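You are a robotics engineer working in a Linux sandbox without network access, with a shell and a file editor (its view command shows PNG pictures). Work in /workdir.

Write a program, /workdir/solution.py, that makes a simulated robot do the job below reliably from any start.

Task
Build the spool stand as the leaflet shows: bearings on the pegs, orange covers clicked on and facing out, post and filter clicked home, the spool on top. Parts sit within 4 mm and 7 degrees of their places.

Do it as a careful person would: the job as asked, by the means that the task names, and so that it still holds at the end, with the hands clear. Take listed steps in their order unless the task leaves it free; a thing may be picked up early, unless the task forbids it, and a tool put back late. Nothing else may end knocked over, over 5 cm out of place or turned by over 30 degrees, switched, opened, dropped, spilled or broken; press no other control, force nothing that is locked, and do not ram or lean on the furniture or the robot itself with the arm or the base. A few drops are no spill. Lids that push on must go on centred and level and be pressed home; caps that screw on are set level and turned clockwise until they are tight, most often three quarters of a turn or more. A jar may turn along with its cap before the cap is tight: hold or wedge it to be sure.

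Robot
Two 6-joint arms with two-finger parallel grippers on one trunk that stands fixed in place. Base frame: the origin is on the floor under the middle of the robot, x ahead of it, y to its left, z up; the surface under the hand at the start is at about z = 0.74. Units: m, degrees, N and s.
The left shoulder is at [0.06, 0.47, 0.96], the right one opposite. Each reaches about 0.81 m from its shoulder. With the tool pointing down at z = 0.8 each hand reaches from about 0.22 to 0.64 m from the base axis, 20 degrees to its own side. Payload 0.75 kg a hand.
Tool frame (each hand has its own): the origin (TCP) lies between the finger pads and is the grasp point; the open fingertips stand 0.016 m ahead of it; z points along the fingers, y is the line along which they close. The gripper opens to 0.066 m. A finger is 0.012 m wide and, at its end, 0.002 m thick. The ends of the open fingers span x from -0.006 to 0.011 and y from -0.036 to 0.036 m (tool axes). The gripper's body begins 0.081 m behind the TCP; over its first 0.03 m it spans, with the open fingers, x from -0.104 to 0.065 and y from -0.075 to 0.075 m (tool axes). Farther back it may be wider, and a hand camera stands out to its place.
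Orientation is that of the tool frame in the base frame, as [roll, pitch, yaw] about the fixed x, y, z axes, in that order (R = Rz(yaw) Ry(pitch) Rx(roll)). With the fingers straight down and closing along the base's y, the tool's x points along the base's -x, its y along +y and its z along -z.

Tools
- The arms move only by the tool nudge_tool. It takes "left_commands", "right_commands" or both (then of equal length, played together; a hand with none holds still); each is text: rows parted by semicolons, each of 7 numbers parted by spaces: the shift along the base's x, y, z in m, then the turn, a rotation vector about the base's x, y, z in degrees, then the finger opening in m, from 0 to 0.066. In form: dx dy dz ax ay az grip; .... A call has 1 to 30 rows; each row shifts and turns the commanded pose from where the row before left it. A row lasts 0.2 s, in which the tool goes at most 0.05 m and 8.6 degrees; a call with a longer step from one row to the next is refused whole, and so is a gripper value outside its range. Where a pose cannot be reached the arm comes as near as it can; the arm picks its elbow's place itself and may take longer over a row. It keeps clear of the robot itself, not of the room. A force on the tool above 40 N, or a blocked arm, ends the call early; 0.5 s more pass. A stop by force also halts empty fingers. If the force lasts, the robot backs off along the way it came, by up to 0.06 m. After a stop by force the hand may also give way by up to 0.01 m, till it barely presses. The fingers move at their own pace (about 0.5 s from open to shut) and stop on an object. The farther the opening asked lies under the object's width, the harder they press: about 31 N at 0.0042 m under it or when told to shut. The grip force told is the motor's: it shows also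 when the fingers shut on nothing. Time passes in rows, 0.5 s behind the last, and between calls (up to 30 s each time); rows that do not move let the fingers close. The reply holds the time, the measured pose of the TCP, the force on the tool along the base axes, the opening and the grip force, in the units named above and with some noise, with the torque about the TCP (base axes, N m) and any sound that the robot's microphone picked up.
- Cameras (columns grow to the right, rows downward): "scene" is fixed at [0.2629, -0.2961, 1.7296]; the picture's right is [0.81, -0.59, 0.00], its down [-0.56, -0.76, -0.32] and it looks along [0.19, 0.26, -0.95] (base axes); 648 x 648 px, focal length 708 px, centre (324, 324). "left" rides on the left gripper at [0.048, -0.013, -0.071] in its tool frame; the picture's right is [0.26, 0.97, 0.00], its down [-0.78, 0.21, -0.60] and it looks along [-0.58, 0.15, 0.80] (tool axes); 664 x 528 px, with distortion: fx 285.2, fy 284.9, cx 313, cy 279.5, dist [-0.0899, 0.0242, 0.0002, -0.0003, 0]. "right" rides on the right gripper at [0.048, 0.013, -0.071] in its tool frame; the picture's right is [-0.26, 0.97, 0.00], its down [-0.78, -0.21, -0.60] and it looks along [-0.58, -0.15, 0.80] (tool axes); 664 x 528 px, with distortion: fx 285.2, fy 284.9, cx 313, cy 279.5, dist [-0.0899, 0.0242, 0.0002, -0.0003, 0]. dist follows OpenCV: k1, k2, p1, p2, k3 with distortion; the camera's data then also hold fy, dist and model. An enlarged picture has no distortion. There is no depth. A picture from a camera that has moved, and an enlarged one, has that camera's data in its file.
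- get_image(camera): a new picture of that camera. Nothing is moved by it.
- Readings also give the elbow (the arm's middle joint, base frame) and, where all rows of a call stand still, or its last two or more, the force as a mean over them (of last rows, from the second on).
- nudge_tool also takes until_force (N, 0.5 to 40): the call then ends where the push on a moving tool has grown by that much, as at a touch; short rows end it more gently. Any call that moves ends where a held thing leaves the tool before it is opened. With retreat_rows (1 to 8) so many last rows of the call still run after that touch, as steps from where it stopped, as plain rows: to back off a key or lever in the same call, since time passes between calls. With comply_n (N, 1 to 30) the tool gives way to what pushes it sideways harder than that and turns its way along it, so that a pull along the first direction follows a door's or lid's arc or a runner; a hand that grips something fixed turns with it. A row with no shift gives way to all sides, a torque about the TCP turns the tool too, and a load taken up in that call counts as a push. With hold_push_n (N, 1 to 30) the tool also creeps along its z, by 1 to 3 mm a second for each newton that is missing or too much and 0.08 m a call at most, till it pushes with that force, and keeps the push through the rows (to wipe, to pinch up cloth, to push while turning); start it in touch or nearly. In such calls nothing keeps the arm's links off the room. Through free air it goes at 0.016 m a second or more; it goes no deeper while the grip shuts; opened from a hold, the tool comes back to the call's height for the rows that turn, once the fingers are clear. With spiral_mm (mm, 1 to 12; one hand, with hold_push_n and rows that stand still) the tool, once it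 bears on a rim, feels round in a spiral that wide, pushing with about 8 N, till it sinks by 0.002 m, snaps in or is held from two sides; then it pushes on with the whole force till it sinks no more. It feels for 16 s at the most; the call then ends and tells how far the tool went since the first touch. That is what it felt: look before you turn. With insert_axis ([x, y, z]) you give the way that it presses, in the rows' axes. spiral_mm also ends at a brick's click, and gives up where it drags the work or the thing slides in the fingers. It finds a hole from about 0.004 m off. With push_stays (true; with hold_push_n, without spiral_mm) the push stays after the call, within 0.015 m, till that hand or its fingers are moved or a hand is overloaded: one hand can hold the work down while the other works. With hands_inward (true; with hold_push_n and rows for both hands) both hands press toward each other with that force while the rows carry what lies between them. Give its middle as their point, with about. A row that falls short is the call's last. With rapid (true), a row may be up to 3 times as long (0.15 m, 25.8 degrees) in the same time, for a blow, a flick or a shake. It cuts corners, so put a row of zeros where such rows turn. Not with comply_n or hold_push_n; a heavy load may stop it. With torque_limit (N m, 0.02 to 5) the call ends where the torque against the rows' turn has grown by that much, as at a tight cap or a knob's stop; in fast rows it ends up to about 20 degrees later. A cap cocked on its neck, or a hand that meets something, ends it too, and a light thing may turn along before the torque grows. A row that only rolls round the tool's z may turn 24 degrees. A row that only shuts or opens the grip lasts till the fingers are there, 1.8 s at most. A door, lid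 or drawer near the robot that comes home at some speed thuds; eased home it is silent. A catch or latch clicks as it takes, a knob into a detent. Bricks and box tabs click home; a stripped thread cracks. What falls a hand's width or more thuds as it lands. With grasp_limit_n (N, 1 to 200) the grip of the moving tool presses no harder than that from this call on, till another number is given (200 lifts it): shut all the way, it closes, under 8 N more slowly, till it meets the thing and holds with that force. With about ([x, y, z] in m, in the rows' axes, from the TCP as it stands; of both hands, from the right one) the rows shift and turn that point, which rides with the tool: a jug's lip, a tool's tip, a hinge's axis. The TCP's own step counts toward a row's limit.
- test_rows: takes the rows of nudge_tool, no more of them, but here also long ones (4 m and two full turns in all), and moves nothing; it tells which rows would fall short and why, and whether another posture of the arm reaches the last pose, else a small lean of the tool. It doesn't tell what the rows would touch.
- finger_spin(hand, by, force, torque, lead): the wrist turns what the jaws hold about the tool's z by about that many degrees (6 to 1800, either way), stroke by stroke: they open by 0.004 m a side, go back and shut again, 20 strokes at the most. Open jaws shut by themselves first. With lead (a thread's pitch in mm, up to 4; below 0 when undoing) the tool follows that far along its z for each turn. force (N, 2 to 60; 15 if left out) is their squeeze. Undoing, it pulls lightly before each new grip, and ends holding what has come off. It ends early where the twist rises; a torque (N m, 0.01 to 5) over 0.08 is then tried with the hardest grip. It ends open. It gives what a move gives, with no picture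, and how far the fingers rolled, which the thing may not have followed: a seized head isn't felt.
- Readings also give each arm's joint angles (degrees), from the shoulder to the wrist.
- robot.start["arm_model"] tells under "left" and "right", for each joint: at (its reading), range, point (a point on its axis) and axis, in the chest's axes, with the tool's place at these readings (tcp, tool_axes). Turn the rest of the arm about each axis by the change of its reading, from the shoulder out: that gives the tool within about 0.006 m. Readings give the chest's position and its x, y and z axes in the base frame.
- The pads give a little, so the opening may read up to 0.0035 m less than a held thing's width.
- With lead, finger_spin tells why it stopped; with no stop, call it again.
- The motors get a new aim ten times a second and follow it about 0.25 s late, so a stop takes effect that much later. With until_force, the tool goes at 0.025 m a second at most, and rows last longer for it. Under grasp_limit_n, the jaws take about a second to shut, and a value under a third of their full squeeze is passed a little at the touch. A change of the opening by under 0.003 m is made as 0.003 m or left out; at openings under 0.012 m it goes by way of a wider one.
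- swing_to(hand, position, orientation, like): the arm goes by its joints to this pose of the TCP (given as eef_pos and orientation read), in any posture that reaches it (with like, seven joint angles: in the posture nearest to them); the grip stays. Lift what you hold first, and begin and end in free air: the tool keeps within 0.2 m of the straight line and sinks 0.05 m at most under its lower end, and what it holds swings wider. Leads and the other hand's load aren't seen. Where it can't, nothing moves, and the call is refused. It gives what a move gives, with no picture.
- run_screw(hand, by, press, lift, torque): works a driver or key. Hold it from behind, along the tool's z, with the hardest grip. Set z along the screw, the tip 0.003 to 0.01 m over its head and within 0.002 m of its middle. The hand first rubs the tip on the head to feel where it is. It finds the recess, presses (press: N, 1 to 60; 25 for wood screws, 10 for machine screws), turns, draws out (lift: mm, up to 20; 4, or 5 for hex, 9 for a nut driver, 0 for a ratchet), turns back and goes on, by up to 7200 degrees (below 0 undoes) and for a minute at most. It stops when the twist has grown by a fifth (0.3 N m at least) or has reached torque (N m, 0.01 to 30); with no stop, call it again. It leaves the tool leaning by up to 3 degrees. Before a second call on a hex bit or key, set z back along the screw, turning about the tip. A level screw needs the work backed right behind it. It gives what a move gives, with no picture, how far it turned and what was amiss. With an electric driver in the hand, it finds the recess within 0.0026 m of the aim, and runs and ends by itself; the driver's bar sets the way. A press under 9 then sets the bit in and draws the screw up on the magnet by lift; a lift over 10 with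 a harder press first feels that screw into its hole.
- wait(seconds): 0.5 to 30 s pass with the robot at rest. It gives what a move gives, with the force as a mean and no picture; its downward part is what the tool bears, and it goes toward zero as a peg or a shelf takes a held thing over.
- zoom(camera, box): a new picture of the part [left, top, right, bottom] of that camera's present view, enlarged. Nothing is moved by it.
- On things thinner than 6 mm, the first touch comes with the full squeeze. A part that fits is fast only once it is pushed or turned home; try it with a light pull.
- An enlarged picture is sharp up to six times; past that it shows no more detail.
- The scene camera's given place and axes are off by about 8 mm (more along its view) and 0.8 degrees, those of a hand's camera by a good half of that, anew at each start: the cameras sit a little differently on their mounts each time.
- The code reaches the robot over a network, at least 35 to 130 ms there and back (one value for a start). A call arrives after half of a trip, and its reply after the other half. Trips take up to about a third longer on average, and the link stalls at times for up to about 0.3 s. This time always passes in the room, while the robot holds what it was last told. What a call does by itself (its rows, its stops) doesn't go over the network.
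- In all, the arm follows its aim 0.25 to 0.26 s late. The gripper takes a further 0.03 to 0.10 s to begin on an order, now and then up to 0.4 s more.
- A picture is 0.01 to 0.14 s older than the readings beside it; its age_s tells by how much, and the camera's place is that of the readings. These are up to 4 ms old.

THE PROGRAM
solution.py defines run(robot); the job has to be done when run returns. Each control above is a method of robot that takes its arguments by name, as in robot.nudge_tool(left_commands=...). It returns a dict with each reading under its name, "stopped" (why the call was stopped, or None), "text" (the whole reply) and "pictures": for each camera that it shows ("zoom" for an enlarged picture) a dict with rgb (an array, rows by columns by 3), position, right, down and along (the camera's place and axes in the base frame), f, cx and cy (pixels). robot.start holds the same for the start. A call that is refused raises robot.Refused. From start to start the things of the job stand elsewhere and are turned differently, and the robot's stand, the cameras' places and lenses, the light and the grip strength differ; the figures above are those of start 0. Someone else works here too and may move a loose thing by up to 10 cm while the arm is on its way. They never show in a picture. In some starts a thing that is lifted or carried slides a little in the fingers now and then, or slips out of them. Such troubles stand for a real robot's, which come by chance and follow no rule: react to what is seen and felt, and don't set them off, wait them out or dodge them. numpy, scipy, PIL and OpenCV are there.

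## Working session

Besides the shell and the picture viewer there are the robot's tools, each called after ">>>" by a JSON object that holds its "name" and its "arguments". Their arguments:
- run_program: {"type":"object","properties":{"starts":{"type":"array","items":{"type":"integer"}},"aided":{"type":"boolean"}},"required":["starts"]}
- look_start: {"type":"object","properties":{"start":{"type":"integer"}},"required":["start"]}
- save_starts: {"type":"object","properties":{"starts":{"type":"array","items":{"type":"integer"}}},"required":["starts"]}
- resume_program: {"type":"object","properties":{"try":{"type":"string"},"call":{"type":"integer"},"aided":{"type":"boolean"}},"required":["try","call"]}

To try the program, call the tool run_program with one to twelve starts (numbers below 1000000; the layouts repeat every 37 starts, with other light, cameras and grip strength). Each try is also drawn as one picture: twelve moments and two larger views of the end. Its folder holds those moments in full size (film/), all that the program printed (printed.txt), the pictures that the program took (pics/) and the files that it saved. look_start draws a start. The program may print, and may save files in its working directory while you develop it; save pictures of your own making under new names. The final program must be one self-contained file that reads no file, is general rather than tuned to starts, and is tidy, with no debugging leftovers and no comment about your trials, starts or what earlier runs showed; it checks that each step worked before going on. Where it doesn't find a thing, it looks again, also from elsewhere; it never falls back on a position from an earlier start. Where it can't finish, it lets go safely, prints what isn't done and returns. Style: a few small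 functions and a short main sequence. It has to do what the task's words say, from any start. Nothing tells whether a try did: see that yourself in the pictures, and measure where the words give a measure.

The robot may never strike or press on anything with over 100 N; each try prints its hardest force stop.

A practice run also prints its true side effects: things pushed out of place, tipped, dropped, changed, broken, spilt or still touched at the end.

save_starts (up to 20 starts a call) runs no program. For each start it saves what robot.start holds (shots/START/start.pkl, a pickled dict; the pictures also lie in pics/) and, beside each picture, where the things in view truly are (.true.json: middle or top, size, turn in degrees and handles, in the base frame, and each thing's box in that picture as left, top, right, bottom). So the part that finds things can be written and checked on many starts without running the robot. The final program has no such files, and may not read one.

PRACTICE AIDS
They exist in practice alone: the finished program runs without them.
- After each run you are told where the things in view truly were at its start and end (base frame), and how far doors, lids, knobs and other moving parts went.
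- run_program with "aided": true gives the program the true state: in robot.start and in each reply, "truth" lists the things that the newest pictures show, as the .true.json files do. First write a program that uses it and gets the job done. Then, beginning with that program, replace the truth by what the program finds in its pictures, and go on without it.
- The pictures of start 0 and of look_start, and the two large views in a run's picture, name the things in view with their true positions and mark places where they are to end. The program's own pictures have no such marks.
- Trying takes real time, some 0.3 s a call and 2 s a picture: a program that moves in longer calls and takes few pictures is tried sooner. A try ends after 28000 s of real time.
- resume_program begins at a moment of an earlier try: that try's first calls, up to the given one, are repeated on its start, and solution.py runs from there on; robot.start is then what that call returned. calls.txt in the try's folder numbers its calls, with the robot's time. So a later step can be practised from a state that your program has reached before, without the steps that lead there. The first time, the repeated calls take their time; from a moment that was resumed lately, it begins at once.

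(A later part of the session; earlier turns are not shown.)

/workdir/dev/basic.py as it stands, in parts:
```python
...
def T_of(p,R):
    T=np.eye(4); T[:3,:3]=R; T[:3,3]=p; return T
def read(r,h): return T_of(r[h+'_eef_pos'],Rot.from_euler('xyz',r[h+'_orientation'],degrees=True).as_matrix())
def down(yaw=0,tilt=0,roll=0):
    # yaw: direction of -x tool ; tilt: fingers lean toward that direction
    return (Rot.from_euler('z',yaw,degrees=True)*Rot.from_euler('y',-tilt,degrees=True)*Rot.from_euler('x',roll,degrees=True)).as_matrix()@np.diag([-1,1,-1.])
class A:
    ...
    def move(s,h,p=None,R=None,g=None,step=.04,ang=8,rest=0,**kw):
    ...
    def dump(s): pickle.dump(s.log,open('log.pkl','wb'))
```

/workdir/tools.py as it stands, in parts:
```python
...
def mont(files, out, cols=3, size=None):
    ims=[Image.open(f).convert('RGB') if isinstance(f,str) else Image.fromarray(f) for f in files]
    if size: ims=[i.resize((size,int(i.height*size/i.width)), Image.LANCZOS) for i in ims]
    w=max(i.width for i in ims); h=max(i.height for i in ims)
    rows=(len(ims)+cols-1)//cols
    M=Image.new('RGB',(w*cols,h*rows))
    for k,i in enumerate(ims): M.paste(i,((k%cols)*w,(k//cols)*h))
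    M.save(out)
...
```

View /workdir/v/a.png

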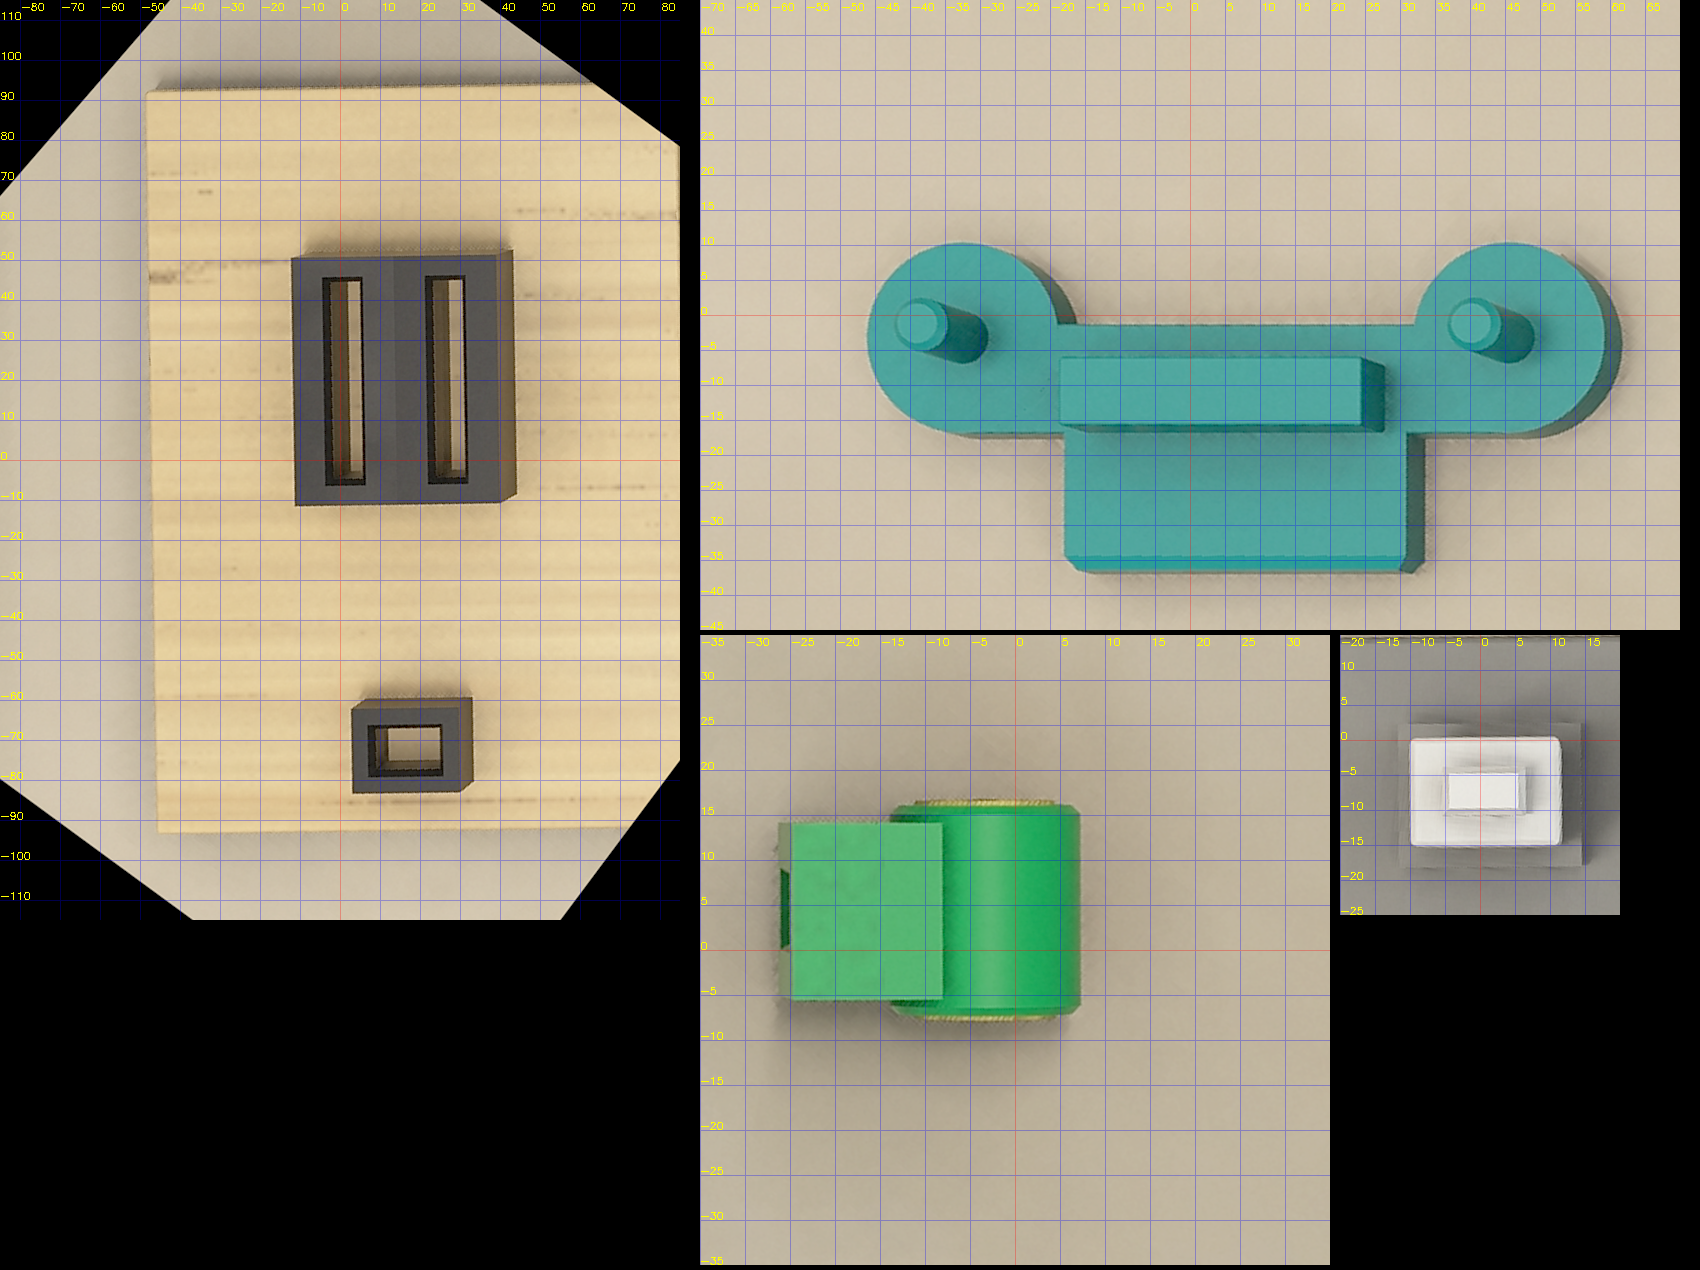

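```bash
cd /workdir; cat > dev/a_geom.py <<'EOF'
import itertools

import cv2
import numpy as np
from scipy.spatial import ConvexHull
from scipy.spatial.transform import Rotation

# ---------------------------------------------------------------- geometry
# Lengths are in mm and angles in degrees; a pose is a 4 x 4 matrix.

X, Y, Z = np.eye(3)
TABLE = 740.0
norm, inv = np.linalg.norm, np.linalg.inv


def unit(v):
    return np.asarray(v, float) / (norm(v, axis=-1, keepdims=True) + 1e-12)


def pose(at=(0, 0, 0), axes=np.eye(3)):
    T = np.eye(4)
    T[:3, :3], T[:3, 3] = axes, at
    return T


def turn(vector, about=(0, 0, 0)):
    R = cv2.Rodrigues(np.radians(np.asarray(vector, float)))[0]
    return pose(about - R @ np.asarray(about, float), R)


def facing(z, y, at=(0, 0, 0)):
    """The pose with this z axis and a y axis as near to the given one as can be."""
    z = unit(z)
    x = unit(np.cross(y, z))
    return pose(at, np.c_[x, np.cross(z, x), z])


def apply(T, points):
    return np.asarray(points, float) @ T[:3, :3].T + T[:3, 3]


def gap(A, B):
    """The shift and the rotation vector that take pose A to pose B."""
    R = Rotation.from_matrix(B[:3, :3] @ A[:3, :3].T)
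    return np.r_[B[:3, 3] - A[:3, 3], R.as_rotvec(degrees=True)]


def moved(T, step):
    return pose(T[:3, 3] + step[:3], turn(step[3:])[:3, :3] @ T[:3, :3])


EOF
cat > dev/b_models.py <<'EOF'
# ------------------------------------------------------------------ shapes

def box(x, y, z):
    """Corners of a box; a single number stands for the range from minus to plus it."""
    return np.array(list(itertools.product(*[(-r, r) if np.isscalar(r) else r for r in (x, y, z)])), float)


def ring(radius, z, x=0.0, sides=36):
    a = np.linspace(0, 2 * np.pi, sides, endpoint=False)
    return np.c_[x + radius * np.cos(a), radius * np.sin(a), np.full(sides, z)]


def drum(radius, z, x=0.0, sides=36):
    return np.vstack([ring(radius, h, x, sides) for h in z])


class Shape:
    """Convex solids, each with a colour, and points along their edges and printed lines."""

    def __init__(self, solids, lines=(), spacing=1.5):
        self.colours = [colour for colour, _ in solids]
        self.corners, self.planes, self.triangles, edges = [], [], [], []
        for k, (_, points) in enumerate(solids):
            hull = ConvexHull(points)
            normals = hull.equations[:, :3]
            self.corners.append(points[hull.vertices])
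            self.planes.append(np.unique(hull.equations.round(4), axis=0))
            self.triangles.append(points[hull.simplices])
            for i, (corners, others) in enumerate(zip(hull.simplices, hull.neighbors)):
                for side, j in enumerate(others):
                    if j > i and normals[i] @ normals[j] < 0.9999:
                        a, b = points[np.delete(corners, side)]
                        edges.append((a, b, normals[i], normals[j], k, normals[i] @ normals[j] < 0.85))
        for loop, normal in lines:
            edges += [(a, b, normal, normal, -1, True) for a, b in zip(loop, np.roll(loop, 1, 0))]
        rows = []
        for a, b, n1, n2, k, sharp in edges:
            n = max(1, round(norm(b - a) / spacing))
            rows += [np.r_[a + (b - a) * (i + 0.5) / n, unit(b - a), n1, n2, k, sharp] for i in range(n)]
        rows = np.array(rows)
        for k, planes in enumerate(self.planes):
            buried = (rows[:, :3] @ planes[:, :3].T + planes[:, 3]).max(1) < 0.05
            rows = rows[~buried | (rows[:, 12] == k) | (rows[:, 12] < 0)]
        self.points, self.tangents, self.n1, self.n2 = np.split(rows[:, :12], 4, axis=1)
        self.solid, self.sharp = rows[:, 12].astype(int), rows[:, 13] > 0
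        everything = np.vstack(self.corners)
        self.middle = (everything.min(0) + everything.max(0)) / 2
        self.radius = norm(everything - self.middle, axis=1).max()

    def hides(self, eye, points):
        """Which points lie behind one of the solids as seen from the eye (own axes)."""
        hidden = np.zeros(len(points), bool)
        rays = points - eye
        ends = 1 - 0.6 / norm(rays, axis=1)
        for planes in self.planes:
            height = planes[:, :3] @ eye + planes[:, 3] + 0.05
            slope = rays @ planes[:, :3].T
            t = -height / np.where(abs(slope) < 1e-9, 1e-9, slope)
            enter = np.where(slope < 0, t, 0).max(1)
            hidden |= np.maximum(enter, 0) < np.minimum(np.where(slope >= 0, t, 1).min(1), ends)
        return hidden


EOF
cat > dev/param.py <<'EOF'
from a_geom import *
exec(open('/workdir/dev/b_models.py').read())
def rect(x,y,z,cx=0,cy=0): return np.array([[cx+x,cy+y,z],[cx-x,cy+y,z],[cx-x,cy-y,z],[cx+x,cy-y,z]],float)
DEF=dict(
 base=dict(bx=70,y0=-117.5,y1=77.5,h=12,kx=26.4,ky=32,kh=33,sy=-95,sx=14,sw=11,sh=27,slot=13.2,ox=5.1,oy=26.5,px=9.6,py=6.5),
 frame=dict(t=7,peg=40,r=14,top=2,tab=25,low=-34,ch=2,cz=1.5,bx=22,b0=-14,b1=-4,bh=15,pr=3.8,ph=20.5,pc=1,pz=1),
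 cover=dict(r=14,peg=40,t=9,r1=9,r2=8),
 bearing=dict(r=11,h=3.5,r1=9.5,r2=6.2,r3=4.5),
 post=dict(x=11,y=8,z0=14,z1=58,top=68,tx=6,ty=3.5,cx=1,cz=1.5,fx=8,fy=5),
 filter=dict(x=11,y=10,h=17,c=23,r=11,l=12,fr=8),
 spool=dict(r=70,w=22.5,t=2.5,fr=60,hub=26))
def make(kind,d):
    globals().update(d)
    if kind=='base':
        return Shape([('wood',box(bx,(y0,y1),(0,h))),('black',box(kx,ky,(h,kh))),('black',box(sx,(sy-sw,sy+sw),(h,sh)))],[(rect(ox,oy,kh,s*slot),Z) for s in(-1,1)]+[(rect(px,py,sh,0,sy),Z)])
    if kind=='frame':
        S=[drum(r,(0,t),s*peg) for s in(-1,1)]+[box(peg,(-r,top),(0,t)),np.r_[box(tab,(low+ch,-r),(0,t)),box(tab-ch*.75,(low,-r),(cz,t-cz))],box(bx,(b0,b1),(t,bh))]
        S+=[np.r_[drum(pr,(t,ph-pz),s*peg,16),ring(pr-pc,ph,s*peg,16)] for s in(-1,1)]
        return Shape([('teal',s) for s in S])
    if kind=='cover':
        return Shape([('orange',np.r_[drum(r,(0,t),-peg),drum(r,(0,t),peg)])],[(ring(q,t,s*peg),Z) for s in(-1,1) for q in(r1,r2)])
    if kind=='bearing':
        return Shape([('steel',drum(r,(-h,h)))],[(ring(q,s*h),s*Z) for s in(-1,1) for q in(r1,r2,r3)])
    if kind=='post':
        return Shape([('white',box(x,y,(z0,z1))),('white',np.r_[box(tx,ty,(z1,top-cz)),box(tx-cx,ty-cx,(z1,top))])])
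    if kind=='filter':
        return Shape([('green',box(x,y,(0,h))),('green',drum(r,(-l,l))[:,[0,2,1]]+c*Z)],[(ring(fr,s*(l+.5))[:,[0,2,1]]+c*Z,s*Y) for s in(-1,1)])
    if kind=='spool':
        return Shape([('black',drum(r,(w-t,w),0,72)),('black',drum(r,(-w,t-w),0,72)),('purple',drum(fr,(t-w,w-t),0,72))],[(ring(hub,s*w),s*Z) for s in(-1,1)],3)
EOF
cat > dev/c_vision.py <<'EOF'
# ------------------------------------------------------------------ vision

def ramp(x, low, high):
    return np.clip((x - low) / (high - low), 0, 1)


def likeness(rgb, colour):
    """How much pixels look like a colour, from 0 to 1."""
    r, g, b = np.moveaxis(np.asarray(rgb, np.float32), -1, 0)
    total = r + g + b + 40
    if colour == 'teal':
        return ramp((np.minimum(g, 1.25 * b) - r) / total, 0.04, 0.11) * ramp((g - b) / total, -0.05, -0.02)
    if colour == 'green':
        return ramp((g - np.maximum(r, 1.25 * b)) / total, 0.03, 0.10)
    if colour == 'orange':
        return ramp((r - g) / total, 0.12, 0.19) * ramp((g - b) / total, 0.03, 0.07)
    if colour == 'red':
        return ramp((r - g) / total, 0.10, 0.17) * ramp((b - g) / total, -0.11, -0.07)
    if colour == 'purple':
        return ramp((np.minimum(b, 1.5 * r) - g) / total, 0.04, 0.10)
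    if colour == 'black':
        return ramp(-np.maximum(r, g), -130, -80)
    if colour == 'wood':
        return ramp((r - b) / total, 0.03, 0.10) * ramp(g, 45, 75)
    return ramp(np.minimum(r, b), 60, 120) if colour == 'white' else np.ones_like(r)


class View:
    """A picture without distortion, with the pose of its camera."""

    def __init__(self, picture):
        self.rgb = np.asarray(picture['rgb'], np.float32)
        self.f = picture['f']
        self.centre = np.array([picture['cx'], picture['cy']]) - 0.5
        self.size = np.array(self.rgb.shape[1::-1])
        self.pose = facing(picture['along'], picture['down'], 1000 * np.asarray(picture['position']))

    def project(self, points):
        local = apply(inv(self.pose), points)
        depth = np.maximum(local[..., 2:], 1.0)
        return self.f * local[..., :2] / depth + self.centre, depth[..., 0]

    def onto(self, pixel, height):
        """Where the ray through a pixel comes down to this height."""
        ray = self.pose[:3, :3] @ np.r_[(pixel - self.centre) / self.f, 1]
        return self.pose[:3, 3] + ray * (height - self.pose[2, 3]) / min(ray[2], -1e-3)


class Body:
    """A shape at a pose."""

    def __init__(self, shape, at=None):
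        self.shape, self.pose = shape, at

    @property
    def middle(self):
        return apply(self.pose, self.shape.middle)


class Edges:
    """The edge points of a body that a view should show, and the picture's edges near each."""

    def __init__(self, view, body, others, reach):
        self.view, self.body, shape = view, body, body.shape
        eye = apply(inv(body.pose), view.pose[:3, 3])
        rays = unit(eye - shape.points)
        c1, c2 = (rays * shape.n1).sum(1), (rays * shape.n2).sum(1)
        outline = c1 * c2 < 0
        index = np.flatnonzero(outline | (shape.sharp & (np.minimum(c1, c2) > 0.1)))
        world = apply(body.pose, shape.points[index])
        pixel, depth = view.project(world)
        shown = ((pixel > 3) & (pixel < view.size - 4)).all(1) & (depth > 15)
        for other in {body, *others}:
            back = inv(other.pose)
            shown[shown] = ~other.shape.hides(apply(back, view.pose[:3, 3]), apply(back, world[shown]))
        index, world, self.pixel, depth = index[shown], world[shown], pixel[shown], depth[shown]
        self.points, self.count = shape.points[index], len(index)
        if not self.count:
            return
        along = unit(view.project(world + 0.1 * shape.tangents[index] @ body.pose[:3, :3].T)[0] - self.pixel)
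        outward = view.project(world + 0.1 * (shape.n1 + shape.n2)[index] @ body.pose[:3, :3].T)[0] - self.pixel
        self.normal = along[:, ::-1] * [1, -1]
        self.normal *= np.where((self.normal * outward).sum(1) < 0, -1, 1)[:, None]
        self.scale = view.f / np.median(depth)
        step = max(1.0, reach * self.scale / 14)
        n = max(5, int(reach * self.scale / step)) + 4
        offsets = step * np.arange(-n, n + 1)
        soft = cv2.GaussianBlur(view.rgb, (0, 0), 0.8 * step)
        spots = self.pixel[:, None] + offsets[:, None] * self.normal[:, None]
        strip = np.mean([cv2.remap(soft, np.float32(spots + k * step * along[:, None]), None, cv2.INTER_LINEAR,
                                   borderMode=cv2.BORDER_REPLICATE) for k in (-1.5, 0, 1.5)], 0)
        slope = norm(strip[:, 2:] - strip[:, :-2], axis=2)
        before, peak, after = slope[:, 1:-3], slope[:, 2:-2], slope[:, 3:-1]
        self.offsets = offsets[3:-3] + step * np.clip((after - before) / (4 * peak - 2 * before - 2 * after + 1e-6), -0.5, 0.5)
        self.strength = (peak > before) * (peak >= after) * peak ** 2 / (peak ** 2 + 100)
        for k, colour in enumerate(shape.colours):
            own = shape.solid[index] == k
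            if colour != 'steel' and own.any():
                like = likeness(strip[own], colour)
                inner, outer = like[:, :-6], like[:, 6:]
                self.strength[own] *= inner * np.where(outline[index][own, None], 1 - 0.6 * outer, 0.5 * outer)
        self.step = step

    def match(self, width):
        """For each point: how far its edge lies off (mm), a weight, and its gradient in space."""
        view = self.view
        world = apply(self.body.pose, self.points)
        pixel, depth = view.project(world)
        off = self.offsets - ((pixel - self.pixel) * self.normal).sum(1)[:, None]
        weights = self.strength * np.exp(-0.5 * (off / max(width * self.scale, 0.8 * self.step)) ** 2)
        total = weights.sum(1)
        slant = -((pixel - view.centre) * self.normal).sum(1) / view.f
        gradient = np.c_[self.normal, slant] @ view.pose[:3, :3].T
        off = (weights * off).sum(1) / (total + 1e-9) * depth / view.f
        return world, off, total / (total + 0.25), gradient

    def support(self):
        """The share of the points that lie on an edge of the picture."""
        return float(np.mean(self.match(0.3)[2] > 0.4)) if self.count else 0.0


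def fit(views, bodies, groups, reach, others=()):
    """Move groups of bodies and cameras till the bodies' edges lie on the pictures' edges.

    A group is (members, how far it may be off along and about x, y, z); it turns about its
    first member. Returns the matched edges and the spread of each group's result.
    """
    prior = np.concatenate([np.asarray(spread, float) + 1e-4 for _, spread in groups]) ** -2
    total = np.zeros(len(prior))
    while True:
        edges = [Edges(v, b, [*bodies, *others], reach) for v in views for b in bodies]
        edges = [e for e in edges if e.count]
        for width in reach * np.array([0.6, 0.6, 0.45, 0.45, 0.3, 0.3, 0.2, 0.2]):
            H, g = np.diag(prior), -prior * total
            for e in edges:
                world, off, weight, gradient = e.match(width)
                J = np.hstack([((e.body in members) - (e.view in members)) * np.c_[
                    gradient, np.radians(np.cross(world - members[0].pose[:3, 3], gradient))] for members, _ in groups])
                weight = weight / (0.15 + 1.0 / e.scale + 0.3 * width) ** 2
                H += J.T @ (J * weight[:, None])
                g += J.T @ (weight * off)
            steps = np.linalg.solve(H, g)
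            total += steps
            for (members, _), step in zip(groups, steps.reshape(-1, 6)):
                change = moved(members[0].pose, step) @ inv(members[0].pose)
                for member in members:
                    member.pose = change @ member.pose
        if reach < 1.3:
            return edges, np.sqrt(np.diag(inv(H))).reshape(-1, 6)
        reach /= 2


EOF
cat > dev/dbg.py <<'EOF'
def overlay(view, edges, gamma=.7, crop=None, scale=1):
    im = np.ascontiguousarray(((view.rgb / 255) ** gamma * 255).astype(np.uint8))
    if scale != 1: im = cv2.resize(im, None, fx=scale, fy=scale, interpolation=cv2.INTER_CUBIC)
    for e in edges:
        if e.view is not view or not e.count: continue
        world, off, w, _ = e.match(0.3)
        for u, k in zip((view.project(world)[0] + .5) * scale - .5, w):
            cv2.circle(im, tuple(int(round(a * 16)) for a in u), 14, (255, 0, 255) if k > .4 else (255, 0, 0) if 0 else (0, 0, 255), -1, cv2.LINE_AA, 4)
    return im
EOF
cat dev/basic.py > solution.py; cat >> solution.py <<'EOF'
MOUNT={'left':([.048,-.013,-.071],[-.58,.15,.8]),'right':([.048,.013,-.071],[-.58,-.15,.8])}
def run(robot):
    a=A(robot); a.show=lambda h:None
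    rec=[]
    def shot(h,name,box):
        before={k:v for k,v in a.last.items() if k!='pictures'}
        r=robot.zoom(camera=h,box=box); rec.append((name,h,before,r['pictures']['zoom'],r['truth']))
    def view(h,name,X,yaw,tilt,d,box=(120,0,510,310),ahead=.01):
        R=down(yaw,tilt); T=T_of(np.array(X)-R@[ahead-.45*d,0,d+.016],R)
        a.move(h,T[:3,3],R,rest=1); shot(h,name,list(box))
    a.move('left',[.3,.35,1.05])
    for yaw,tilt,d in ((30,-10,.08),(-40,0,.08),(90,-10,.06),(30,10,.09)): view('right','base',[.531,-.17,.765],yaw,tilt,d,(20,0,640,480))
    a.move('right',[.35,-.2,.95],down(0))
    for yaw,tilt,d in ((0,-20,.05),(70,10,.04),(-50,10,.04)): view('right','filter',[.352,-.311,.752],yaw,tilt,d,(200,100,420,280))
    a.move('right',[.3,-.25,.95],down(0))
    for yaw,tilt,d in ((30,10,.06),(100,15,.06)): view('right','post',[.277,-.291,.80],yaw,tilt,d,(150,50,470,310))
    a.move('right',[.3,-.3,1.0],down(0))
    a.move('right',[.3,-.5,1.05],down(0))
    for yaw,tilt,d in ((0,-20,.05),(-90,10,.05),(-30,15,.04),(-150,0,.05)): view('left','frame',[.367,.158,.748],yaw,tilt,d)
    for yaw,tilt,d in ((-30,-15,.03),(-30,20,.02)): view('left','bearing',[.489,.196,.757],yaw,tilt,d,(200,100,420,280))
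    for yaw,tilt,d in ((-30,-15,.05),(-60,20,.05)): view('left','cover',[.36,.328,.748],yaw,tilt,d)
    pickle.dump(rec,open('rec.pkl','wb'))
EOF
```

```text
(no output)
```

>>> {"name": "run_program", "arguments": {"starts": [0], "aided": true}}

```text
start 0: the program ran to its end; ended at 56 s after 39 calls; force stops 0; side effects: none; picture: runs/005_start0/film.png
truly, at the start (base frame, m): stand base middle [0.531, -0.173, 0.756], turned -180.0 degrees; roller frame middle [0.403, -0.016, 0.75], turned -68.0 degrees; ball bearing middle [0.494, 0.248, 0.755], turned -96.0 degrees; ball bearing middle [0.489, 0.196, 0.755], turned -96.0 degrees; roller frame middle [0.367, 0.158, 0.75], turned -85.0 degrees; ball bearing middle [0.484, 0.144, 0.755], turned -96.0 degrees; ball bearing middle [0.478, 0.092, 0.755], turned -96.0 degrees; small spool middle [0.506, -0.36, 0.817], turned 8.0 degrees; frame cover middle [0.36, 0.328, 0.744], turned -129.0 degrees; frame cover middle [0.581, 0.099, 0.744], turned -58.0 degrees; guide post middle [0.277, -0.291, 0.78], turned -121.0 degrees; dust filter middle [0.352, -0.311, 0.751], turned 4.0 degrees; bearing rack middle [0.486, 0.17, 0.748], turned -96.0 degrees; post holder middle [0.277, -0.291, 0.749], turned -121.0 degrees; spool chock middle [0.506, -0.36, 0.75], turned -82.0 degrees
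truly, at the end (base frame, m): stand base middle [0.531, -0.173, 0.756], turned -180.0 degrees; roller frame middle [0.403, -0.016, 0.75], turned -68.0 degrees; ball bearing middle [0.494, 0.248, 0.755], turned -96.0 degrees; ball bearing middle [0.489, 0.196, 0.755], turned -96.0 degrees; roller frame middle [0.367, 0.158, 0.75], turned -85.0 degrees; ball bearing middle [0.484, 0.144, 0.755], turned -96.0 degrees; ball bearing middle [0.478, 0.092, 0.755], turned -96.0 degrees; small spool middle [0.506, -0.36, 0.817], turned 8.0 degrees; frame cover middle [0.36, 0.328, 0.744], turned -129.0 degrees; frame cover middle [0.581, 0.099, 0.744], turned -58.0 degrees; guide post middle [0.277, -0.291, 0.78], turned -121.0 degrees; dust filter middle [0.352, -0.311, 0.751], turned 4.0 degrees; red tape gun middle [0.414, 0.549, 0.769], turned 10.0 degrees; bearing rack middle [0.486, 0.17, 0.748], turned -96.0 degrees; post holder middle [0.277, -0.291, 0.749], turned -121.0 degrees; spool chock middle [0.506, -0.36, 0.75], turned -82.0 degrees
```

```bash
cd /workdir; cat > v/g.py <<'EOF'
import sys,pickle,time; sys.path[:0]=['.','dev']
from tools import *
import param
from param import *
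exec(open('dev/c_vision.py').read()); exec(open('dev/dbg.py').read())
np.set_printoptions(suppress=True,precision=1,linewidth=150)
def P(x,y,z,yaw): return pose([x,y,z])@turn([0,0,yaw])
T0=dict(base=P(531,-173,740,-180)@pose([0,20,0]),filter=P(352,-311,751,4)@turn([0,90,0])@pose([0,0,-17]),post=P(277,-291,745.5,-121),frame=P(367,158,740,-85)@pose([0,10,0]),bearing=P(489,196,755.5,0),cover=P(360,328,740,-129))
rec=pickle.load(open('runs/005_start0/rec.pkl','rb'))
if __name__=='__main__':
  ims=[]
  for name,h,rd,p,tr in rec:
    v=View(p); b=Body(make(name,DEF[name]),T0[name].copy()); t=time.time()
    e,sp=fit([v],[b],[([b],[10,10,10,5,5,5])],16)
    print(name,gap(T0[name],b.pose),'%.2f'%e[0].support(),sp[0],'%.2fs'%(time.time()-t))
    ims.append(overlay(v,e))
  mont(ims,'v/a.png',5,400)
EOF
python3 v/g.py
```

```text
base [ 0.5  3.7  6.2  3.1 -2.2 -0.2] 0.74 [0.1 0.1 0.1 0.1 0.1 0.1] 0.06s
base [-2.3 11.2  7.   2.2 -2.5 -0.2] 0.78 [0.1 0.1 0.1 0.1 0.1 0.1] 0.04s
base [ 4.7  1.2  5.6  3.3 -1.7  0.2] 0.78 [0.1 0.1 0.1 0.1 0.1 0.1] 0.04s
base [-1.3  1.8  7.9  3.2 -2.9  0.2] 0.75 [0.1 0.1 0.1 0.1 0.1 0.1] 0.05s
filter [-2.1  3.3  3.1  1.5 -2.  -1.1] 0.95 [0.2 0.1 0.8 0.5 0.9 0.3] 0.03s
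filter [ 1.1 -5.9  4.8 -0.1 -2.  -1.5] 0.80 [0.1 0.2 0.3 0.4 0.3 0.3] 0.04s
filter [ -2.   21.4  19.1  -9.7  38.7 -11.6] 0.44 [0.2 0.3 0.6 0.8 0.6 0.5] 0.03s
post [-0.2  8.7 -7.7  2.2  3.3 -1. ] 0.47 [0.5 0.3 1.4 0.3 0.5 0.7] 0.02s
post [ 0.7 12.4 -9.1  8.2  5.   3.2] 0.20 [0.4 1.2 2.1 0.8 0.4 1.1] 0.02s
frame [-2.8 -8.4  4.9 -1.1  0.8  6.6] 0.77 [0.1 0.1 0.2 0.4 0.4 0.1] 0.04s
frame [-2.2  1.1  5.2 -2.4  1.4  7.5] 0.72 [0.1 0.2 0.3 0.2 0.3 0.1] 0.04s
frame [-5.1  1.   2.9 -3.   1.7  7.5] 0.77 [0.1 0.1 0.2 0.2 0.3 0.1] 0.04s
frame [-3.1  0.4  3.8 -2.8  1.1  7. ] 0.53 [0.1 0.1 0.2 0.4 0.3 0.2] 0.04s
bearing [ -0.7  -7.  -17.2   7.7 -11.7  -2.5] 0.64 [0.3 0.1 1.1 2.  1.8 4.8] 0.03s
bearing [ 14.9  -4.5 -14.5  18.3   3.5   2.5] 0.68 [0.8 0.3 0.7 0.8 1.8 4.7] 0.03s
cover [-5.4 -8.4  2.4 -1.8 -0.9  7.2] 0.93 [0.1 0.1 0.2 0.6 0.7 0.1] 0.03s
cover [ 1.5  5.8  4.5 -2.4  1.   8. ] 0.99 [0.2 0.1 0.2 0.4 0.3 0.3] 0.03s
```

View /workdir/v/a.png

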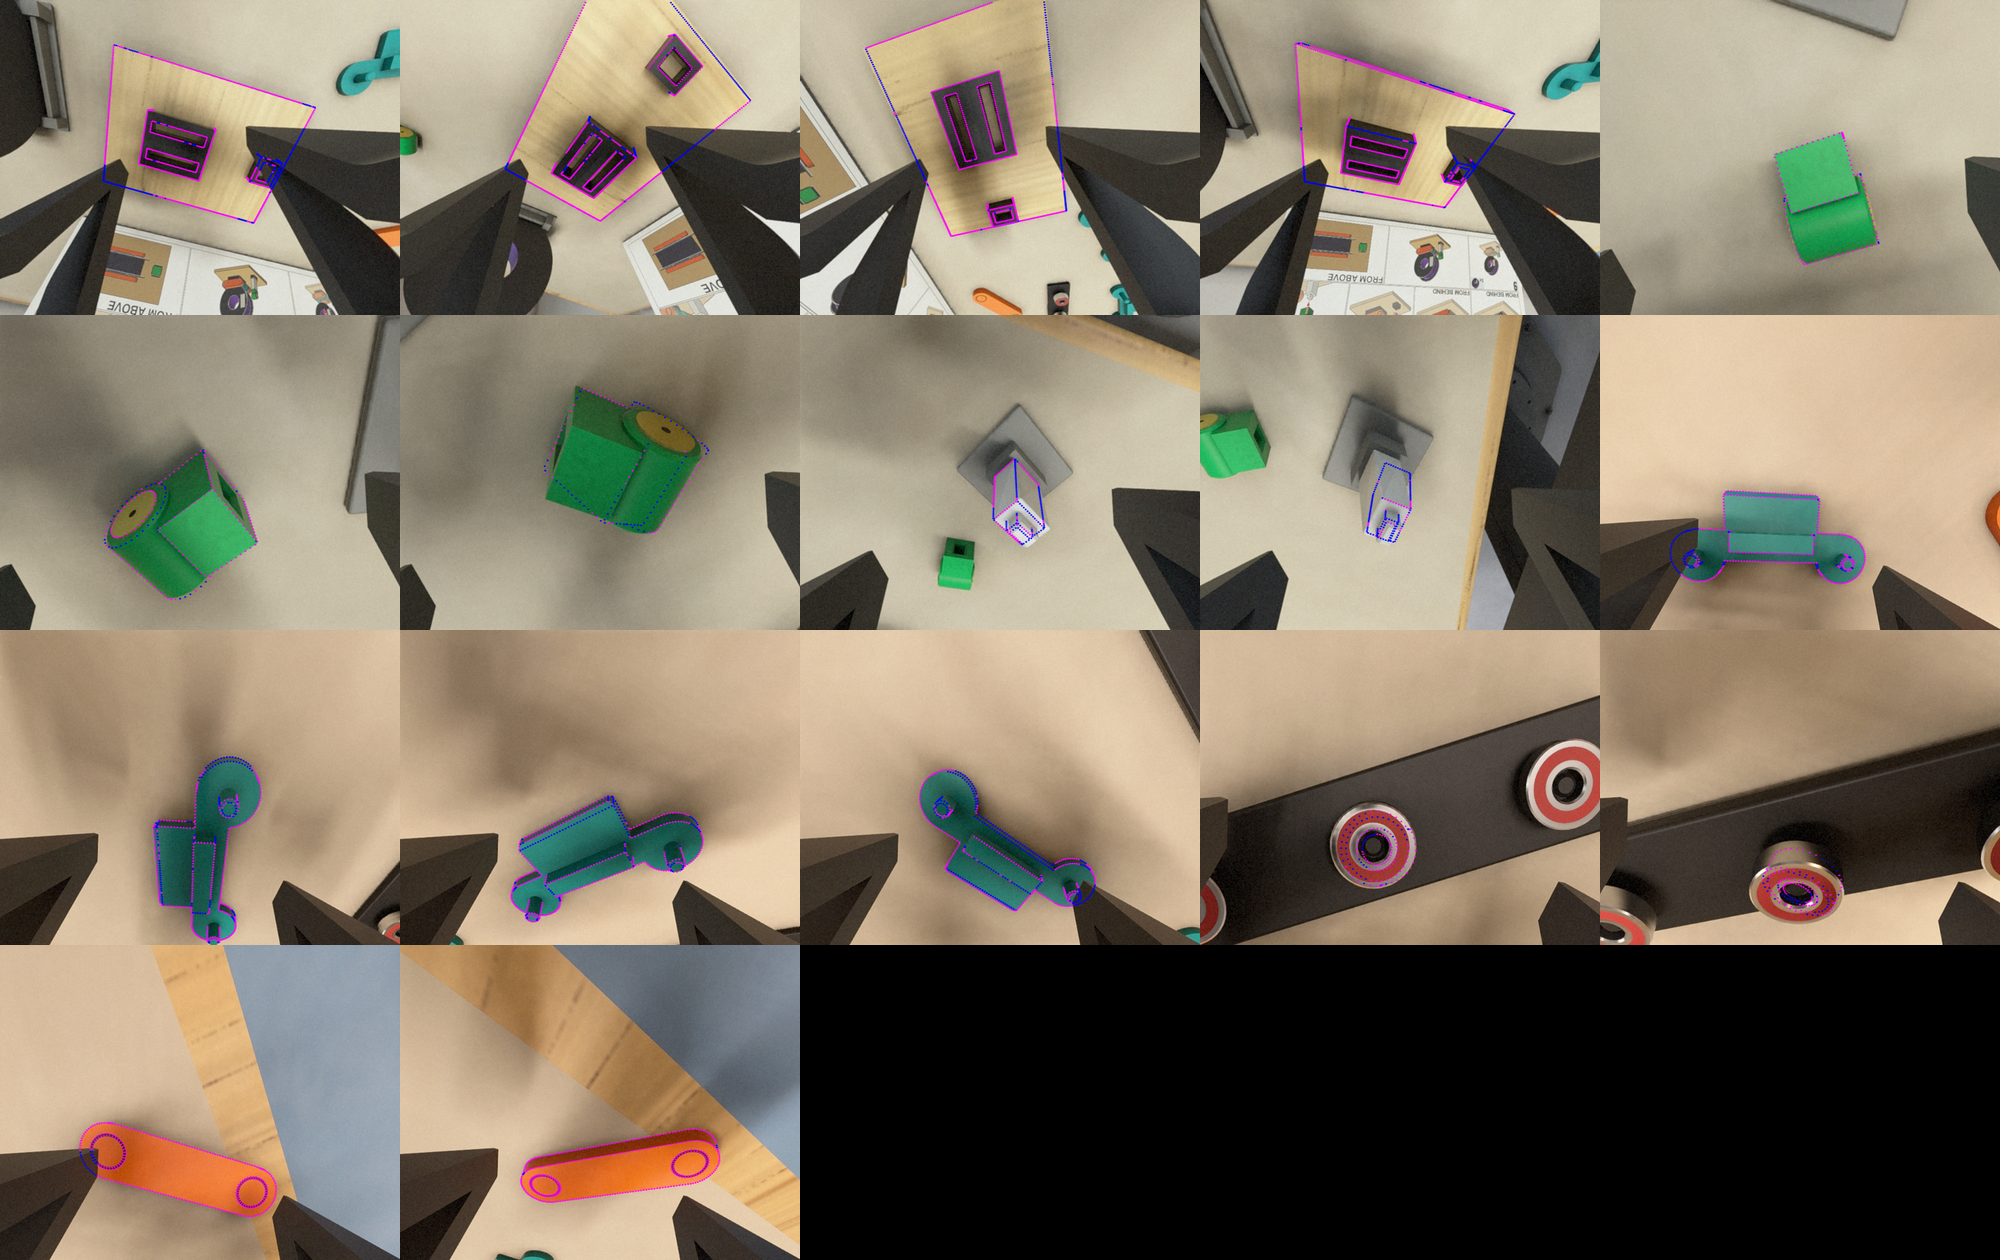

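```bash
cd /workdir; cat > v/dims.py <<'EOF'
import sys; sys.path[:0]=['.','dev','v']
from g import *
from scipy.spatial import cKDTree
np.set_printoptions(suppress=True,precision=2,linewidth=150)
OFF=dict(base=pose([0,20,0]),frame=pose([0,10,0]),cover=np.eye(4),post=pose([0,0,5.5]),filter=pose([0,0,11])@turn([0,90,0])@pose([0,0,-17]),bearing=pose([0,0,15.5]),spool=pose([0,0,77])@turn([90,0,0]))
def truepose(t):
    k=t['name'].split()[-1]; return P(t['centre'][0]*1e3,t['centre'][1]*1e3,740,t['yaw'])@OFF[k]
def data(kind):
    out=[]
    Ts={'left':turn([-2.5,1.2,7.3]),'right':turn([3,-2.3,0])}
    for name,h,rd,p,tr in rec:
        if name!=kind: continue
        v=View(p); tcp=np.array(rd[h+'_eef_pos'])*1e3
        v.pose=pose([0,0,-5])@pose(tcp)@inv(Ts[h])@pose(-tcp)@v.pose
        out.append([v,T0[name].copy()])
    for s in (0,11,18):
        L=pickle.load(open(f'runs/004_start{s}/log.pkl','rb'))
        r=[r for n,c,r in L if n=='base1'][0]; v=View(r['pictures']['zoom']); g0=v.pose.copy()
        b=Body(make('base',DEF['base']),truepose([t for t in r['truth'] if t['name']=='stand base'][0]))
        v.pose=v.pose; A=b.pose.copy(); fit([v],[b],[([b],[20,20,20,1,1,1])],30); C=A@inv(b.pose)
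        for n,c,r in L:
            for t in r['truth']:
                if t['name'].split()[-1]==kind and n[:4] not in('grip','hand') and (kind in('bearing',) or n[:-1]==kind):
                    v=View(r['pictures']['zoom']); v.pose=C@v.pose; T=truepose(t); u=v.project(T[:3,3])[0]
                    if (abs(u-324)<(290 if kind=='bearing' else 130)).all(): out.append([v,T])
    return out
def refine(kind,fixed,D,iters=6):
    d=dict(DEF[kind]); keys=[k for k in d if k not in fixed]
    for it in range(iters):
        S=make(kind,d); dP=[]
        for k in keys:
            S2=make(kind,{**d,k:d[k]+.02}); j=cKDTree(np.c_[S2.points,S2.n1+S2.n2]).query(np.c_[S.points,S.n1+S.n2])[1]
            q=S2.points[j]-S.points; q-=S.tangents*(q*S.tangents).sum(1)[:,None]; q[norm(q,axis=1)>.1]=0; dP.append(q/.02)
        dP=np.array(dP); H=np.eye(len(keys))*.5; g=np.zeros(len(keys)); ims=[]; sup=[]
        tree=cKDTree(S.points)
        for item in D:
            v,T=item; b=Body(S,T)
            fit([v],[b],[([b],[10,10,10,2,2,3])],(6 if kind in('bearing','post') else 10) if it==0 else 2); item[1]=b.pose
            e=Edges(v,b,[],2.0)
            if not e.count: continue
            world,off,w,gr=e.match(.9 if it<3 else .4); j=tree.query(e.points)[1]
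            J=np.c_[np.einsum('kni,ni->nk',dP[:,j],gr@b.pose[:3,:3]),gr,np.radians(np.cross(world-b.pose[:3,3],gr))]
            w=w/(.1+1/e.scale)**2*(e.support()>.3); A=J.T@(J*w[:,None])+np.diag([0]*len(keys)+[.01]*3+[.5]*3); c=J.T@(w*off); n=len(keys)
            K=A[:n,n:]@inv(A[n:,n:]); H+=A[:n,:n]-K@A[n:,:n]; g+=c[:n]-K@c[n:]
            sup.append(e.support()); 
            if it==iters-1:
                u=v.project(world)[0]; lo=np.maximum(u.min(0)-10,0).astype(int); hi=(u.max(0)+10).astype(int); sc=400/max(hi-lo)
                ims.append(overlay(v,[e],scale=sc)[int(lo[1]*sc):int(hi[1]*sc),int(lo[0]*sc):int(hi[0]*sc)])
        for k,s in zip(keys,np.linalg.solve(H,g)): d[k]+=s
    print(kind,{k:round(float(d[k]),2) for k in keys},'sd',np.sqrt(np.diag(inv(H))),'sup',np.array(sup))
    return ims
if __name__=='__main__':
    ims=[]
    DEF['bearing'].update(r1=9.2,r2=6,r3=4)
    for kind,fixed in (('base',['bx']),('frame',['peg']),('cover',['peg']),('bearing',['r']),('post',['x','z0','fx','fy']),('filter',['r']),('spool',['r'])):
        ims+=refine(kind,fixed,data(kind))[-4:]
    mont(ims,'v/a.png',6,330)
EOF
python3 v/dims.py
```

```text
base {'y0': -119.75, 'y1': 74.86, 'h': 11.28, 'kx': 26.51, 'ky': 32.03, 'kh': 29.68, 'sy': -96.27, 'sx': 13.93, 'sw': 10.98, 'sh': 25.67, 'slot': 13.27, 'ox': 5.08, 'oy': 26.93, 'px': 9.75, 'py': 6.72} sd [0.08 0.06 0.07 0.03 0.03 0.07 0.06 0.05 0.04 0.1  0.02 0.02 0.05 0.07 0.05] sup [0.8  0.89 0.92 0.8  0.92 0.99 0.99]
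frame {'t': 6.89, 'r': 13.94, 'top': 1.87, 'tab': 24.93, 'low': -33.95, 'ch': 1.88, 'cz': 1.0, 'bx': 21.83, 'b0': -13.84, 'b1': -4.23, 'bh': 15.22, 'pr': 3.74, 'ph': 20.46, 'pc': 0.63, 'pz': 1.12} sd [0.07 0.02 0.03 0.03 0.04 0.11 0.1  0.05 0.04 0.04 0.09 0.03 0.1  0.05 0.21] sup [0.75 0.73 0.82 0.54 0.82 0.85 0.13 0.88 0.95 0.95]
cover {'r': 14.05, 't': 9.02, 'r1': 8.28, 'r2': 8.18} sd [0.02 0.05 0.02 0.02] sup [0.9  0.96 0.96 0.95 0.96 0.97 0.94 0.95]
bearing {'h': 3.06, 'r1': 9.66, 'r2': 5.98, 'r3': 4.26} sd [0.04 0.04 0.03 0.03] sup [0.52 0.81 0.38 0.38 0.6  0.94 0.92]
post {'y': 7.87, 'z1': 58.12, 'top': 68.71, 'tx': 5.92, 'ty': 3.25, 'cx': 0.78, 'cz': 2.03} sd [0.05 0.36 0.43 0.08 0.07 0.1  0.51] sup [0.27 0.25 0.76 0.83 0.95]
filter {'x': 11.21, 'y': 10.22, 'h': 17.58, 'c': 23.6, 'l': 12.04, 'fr': 8.36} sd [0.08 0.05 0.08 0.1  0.05 0.06] sup [0.97 0.85 0.53 0.97 0.92 0.84]
spool {'w': 22.48, 't': 2.82, 'fr': 58.05, 'hub': 26.08} sd [0.06 0.06 0.09 0.06] sup [0.92 0.8  0.53]
```

View /workdir/v/a.png

```text
read_image /workdir/v/a.png failed: ret.returncode=1, ret.stderr=b'convert: the picture is 1980x4455 pixels; each side may be at most 4096\n'
```

```bash
cd /workdir; python3 - <<'EOF'
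s=open('tools.py').read()
s=s.replace("ims=[i.resize((size,int(i.height*size/i.width)), Image.LANCZOS) for i in ims]","ims=[i.resize((int(i.width*size/max(i.size)),int(i.height*size/max(i.size))), Image.LANCZOS) for i in ims]")
open('tools.py','w').write(s)
s=open('dev/param.py').read()
s=s.replace("base=dict(bx=70,y0=-117.5,y1=77.5,h=12,kx=26.4,ky=32,kh=33,sy=-95,sx=14,sw=11,sh=27,slot=13.2,ox=5.1,oy=26.5,px=9.6,py=6.5)","base=dict(bx=70,y0=-120,y1=75,f=3,h=15,kx=26.5,ky=32,kh=33,sy=-96,sx=14,sw=11,sh=29,slot=13.25,ox=5.1,oy=26.9,px=9.7,py=6.7)").replace("box(bx,(y0,y1),(0,h))","box(bx,(y0,y1),(f,h))")
s=s.replace("cz=1.5,bx=22,b0=-14,b1=-4,bh=15,pr=3.8,ph=20.5,pc=1,pz=1","cz=1,bx=22,b0=-14,b1=-4,bh=15.2,pr=3.8,ph=20.5,pc=.7,pz=1").replace("r1=9,r2=8","r1=8.7,r2=7.7")
s=s.replace("top=68,tx=6,ty=3.5,cx=1,cz=1.5","top=68.5,tx=6,ty=3.25,cx=.8,cz=1.5").replace("t=2.5,fr=60","t=2.8,fr=58")
open('dev/param.py','w').write(s)
EOF
sed -i "s/('base',\['bx'\])/('base',['bx','h'])/; s/r1=9.2,r2=6,r3=4/r1=9.5,r2=6,r3=4.3/; s/ims+=refine(kind,fixed,data(kind))\[-4:\]/D=data(kind); I=refine(kind,fixed,D); ims+=I[:1]+I[-2:] if kind in('base','post','bearing','spool') else []/; s/6,330/4,480/" v/dims.py; python3 v/dims.py
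```

```text
base {'y0': -119.77, 'y1': 74.87, 'f': 3.71, 'kx': 26.53, 'ky': 32.04, 'kh': 33.4, 'sy': -96.28, 'sx': 13.93, 'sw': 10.99, 'sh': 29.4, 'slot': 13.27, 'ox': 5.12, 'oy': 26.93, 'px': 9.76, 'py': 6.73} sd [0.08 0.06 0.07 0.03 0.03 0.05 0.06 0.05 0.04 0.08 0.02 0.02 0.05 0.07 0.05] sup [0.81 0.89 0.92 0.8  0.92 0.99 0.99]
frame {'t': 7.0, 'r': 13.94, 'top': 1.83, 'tab': 24.93, 'low': -33.91, 'ch': 1.8, 'cz': 1.02, 'bx': 21.82, 'b0': -13.88, 'b1': -4.25, 'bh': 15.4, 'pr': 3.76, 'ph': 20.57, 'pc': 0.63, 'pz': 1.14} sd [0.05 0.02 0.03 0.03 0.04 0.1  0.1  0.04 0.03 0.03 0.08 0.03 0.08 0.04 0.19] sup [0.75 0.72 0.83 0.55 0.83 0.84 0.85 0.88 0.94 0.95]
cover {'r': 14.05, 't': 9.02, 'r1': 8.24, 'r2': 8.14} sd [0.02 0.05 0.02 0.02] sup [0.9  0.96 0.94 0.95 0.97 0.96 0.94 0.95]
bearing {'h': 3.38, 'r1': 10.87, 'r2': 6.09, 'r3': 4.35} sd [0.04 0.04 0.03 0.03] sup [0.53 0.79 0.99 1.   0.99 0.95 0.93 0.94]
post {'y': 7.58, 'z1': 58.06, 'top': 68.48, 'tx': 5.78, 'ty': 3.14, 'cx': 0.23, 'cz': 1.25} sd [0.07 0.36 0.43 0.08 0.08 0.09 1.24] sup [0.32 0.24 0.98 0.9 ]
filter {'x': 11.2, 'y': 10.22, 'h': 17.57, 'c': 23.58, 'l': 12.04, 'fr': 8.36} sd [0.08 0.05 0.08 0.1  0.05 0.06] sup [0.97 0.85 0.55 0.97 0.92 0.84]
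spool {'w': 22.47, 't': 2.87, 'fr': 57.95, 'hub': 26.08} sd [0.06 0.06 0.09 0.06] sup [0.89 0.81 0.6 ]
```

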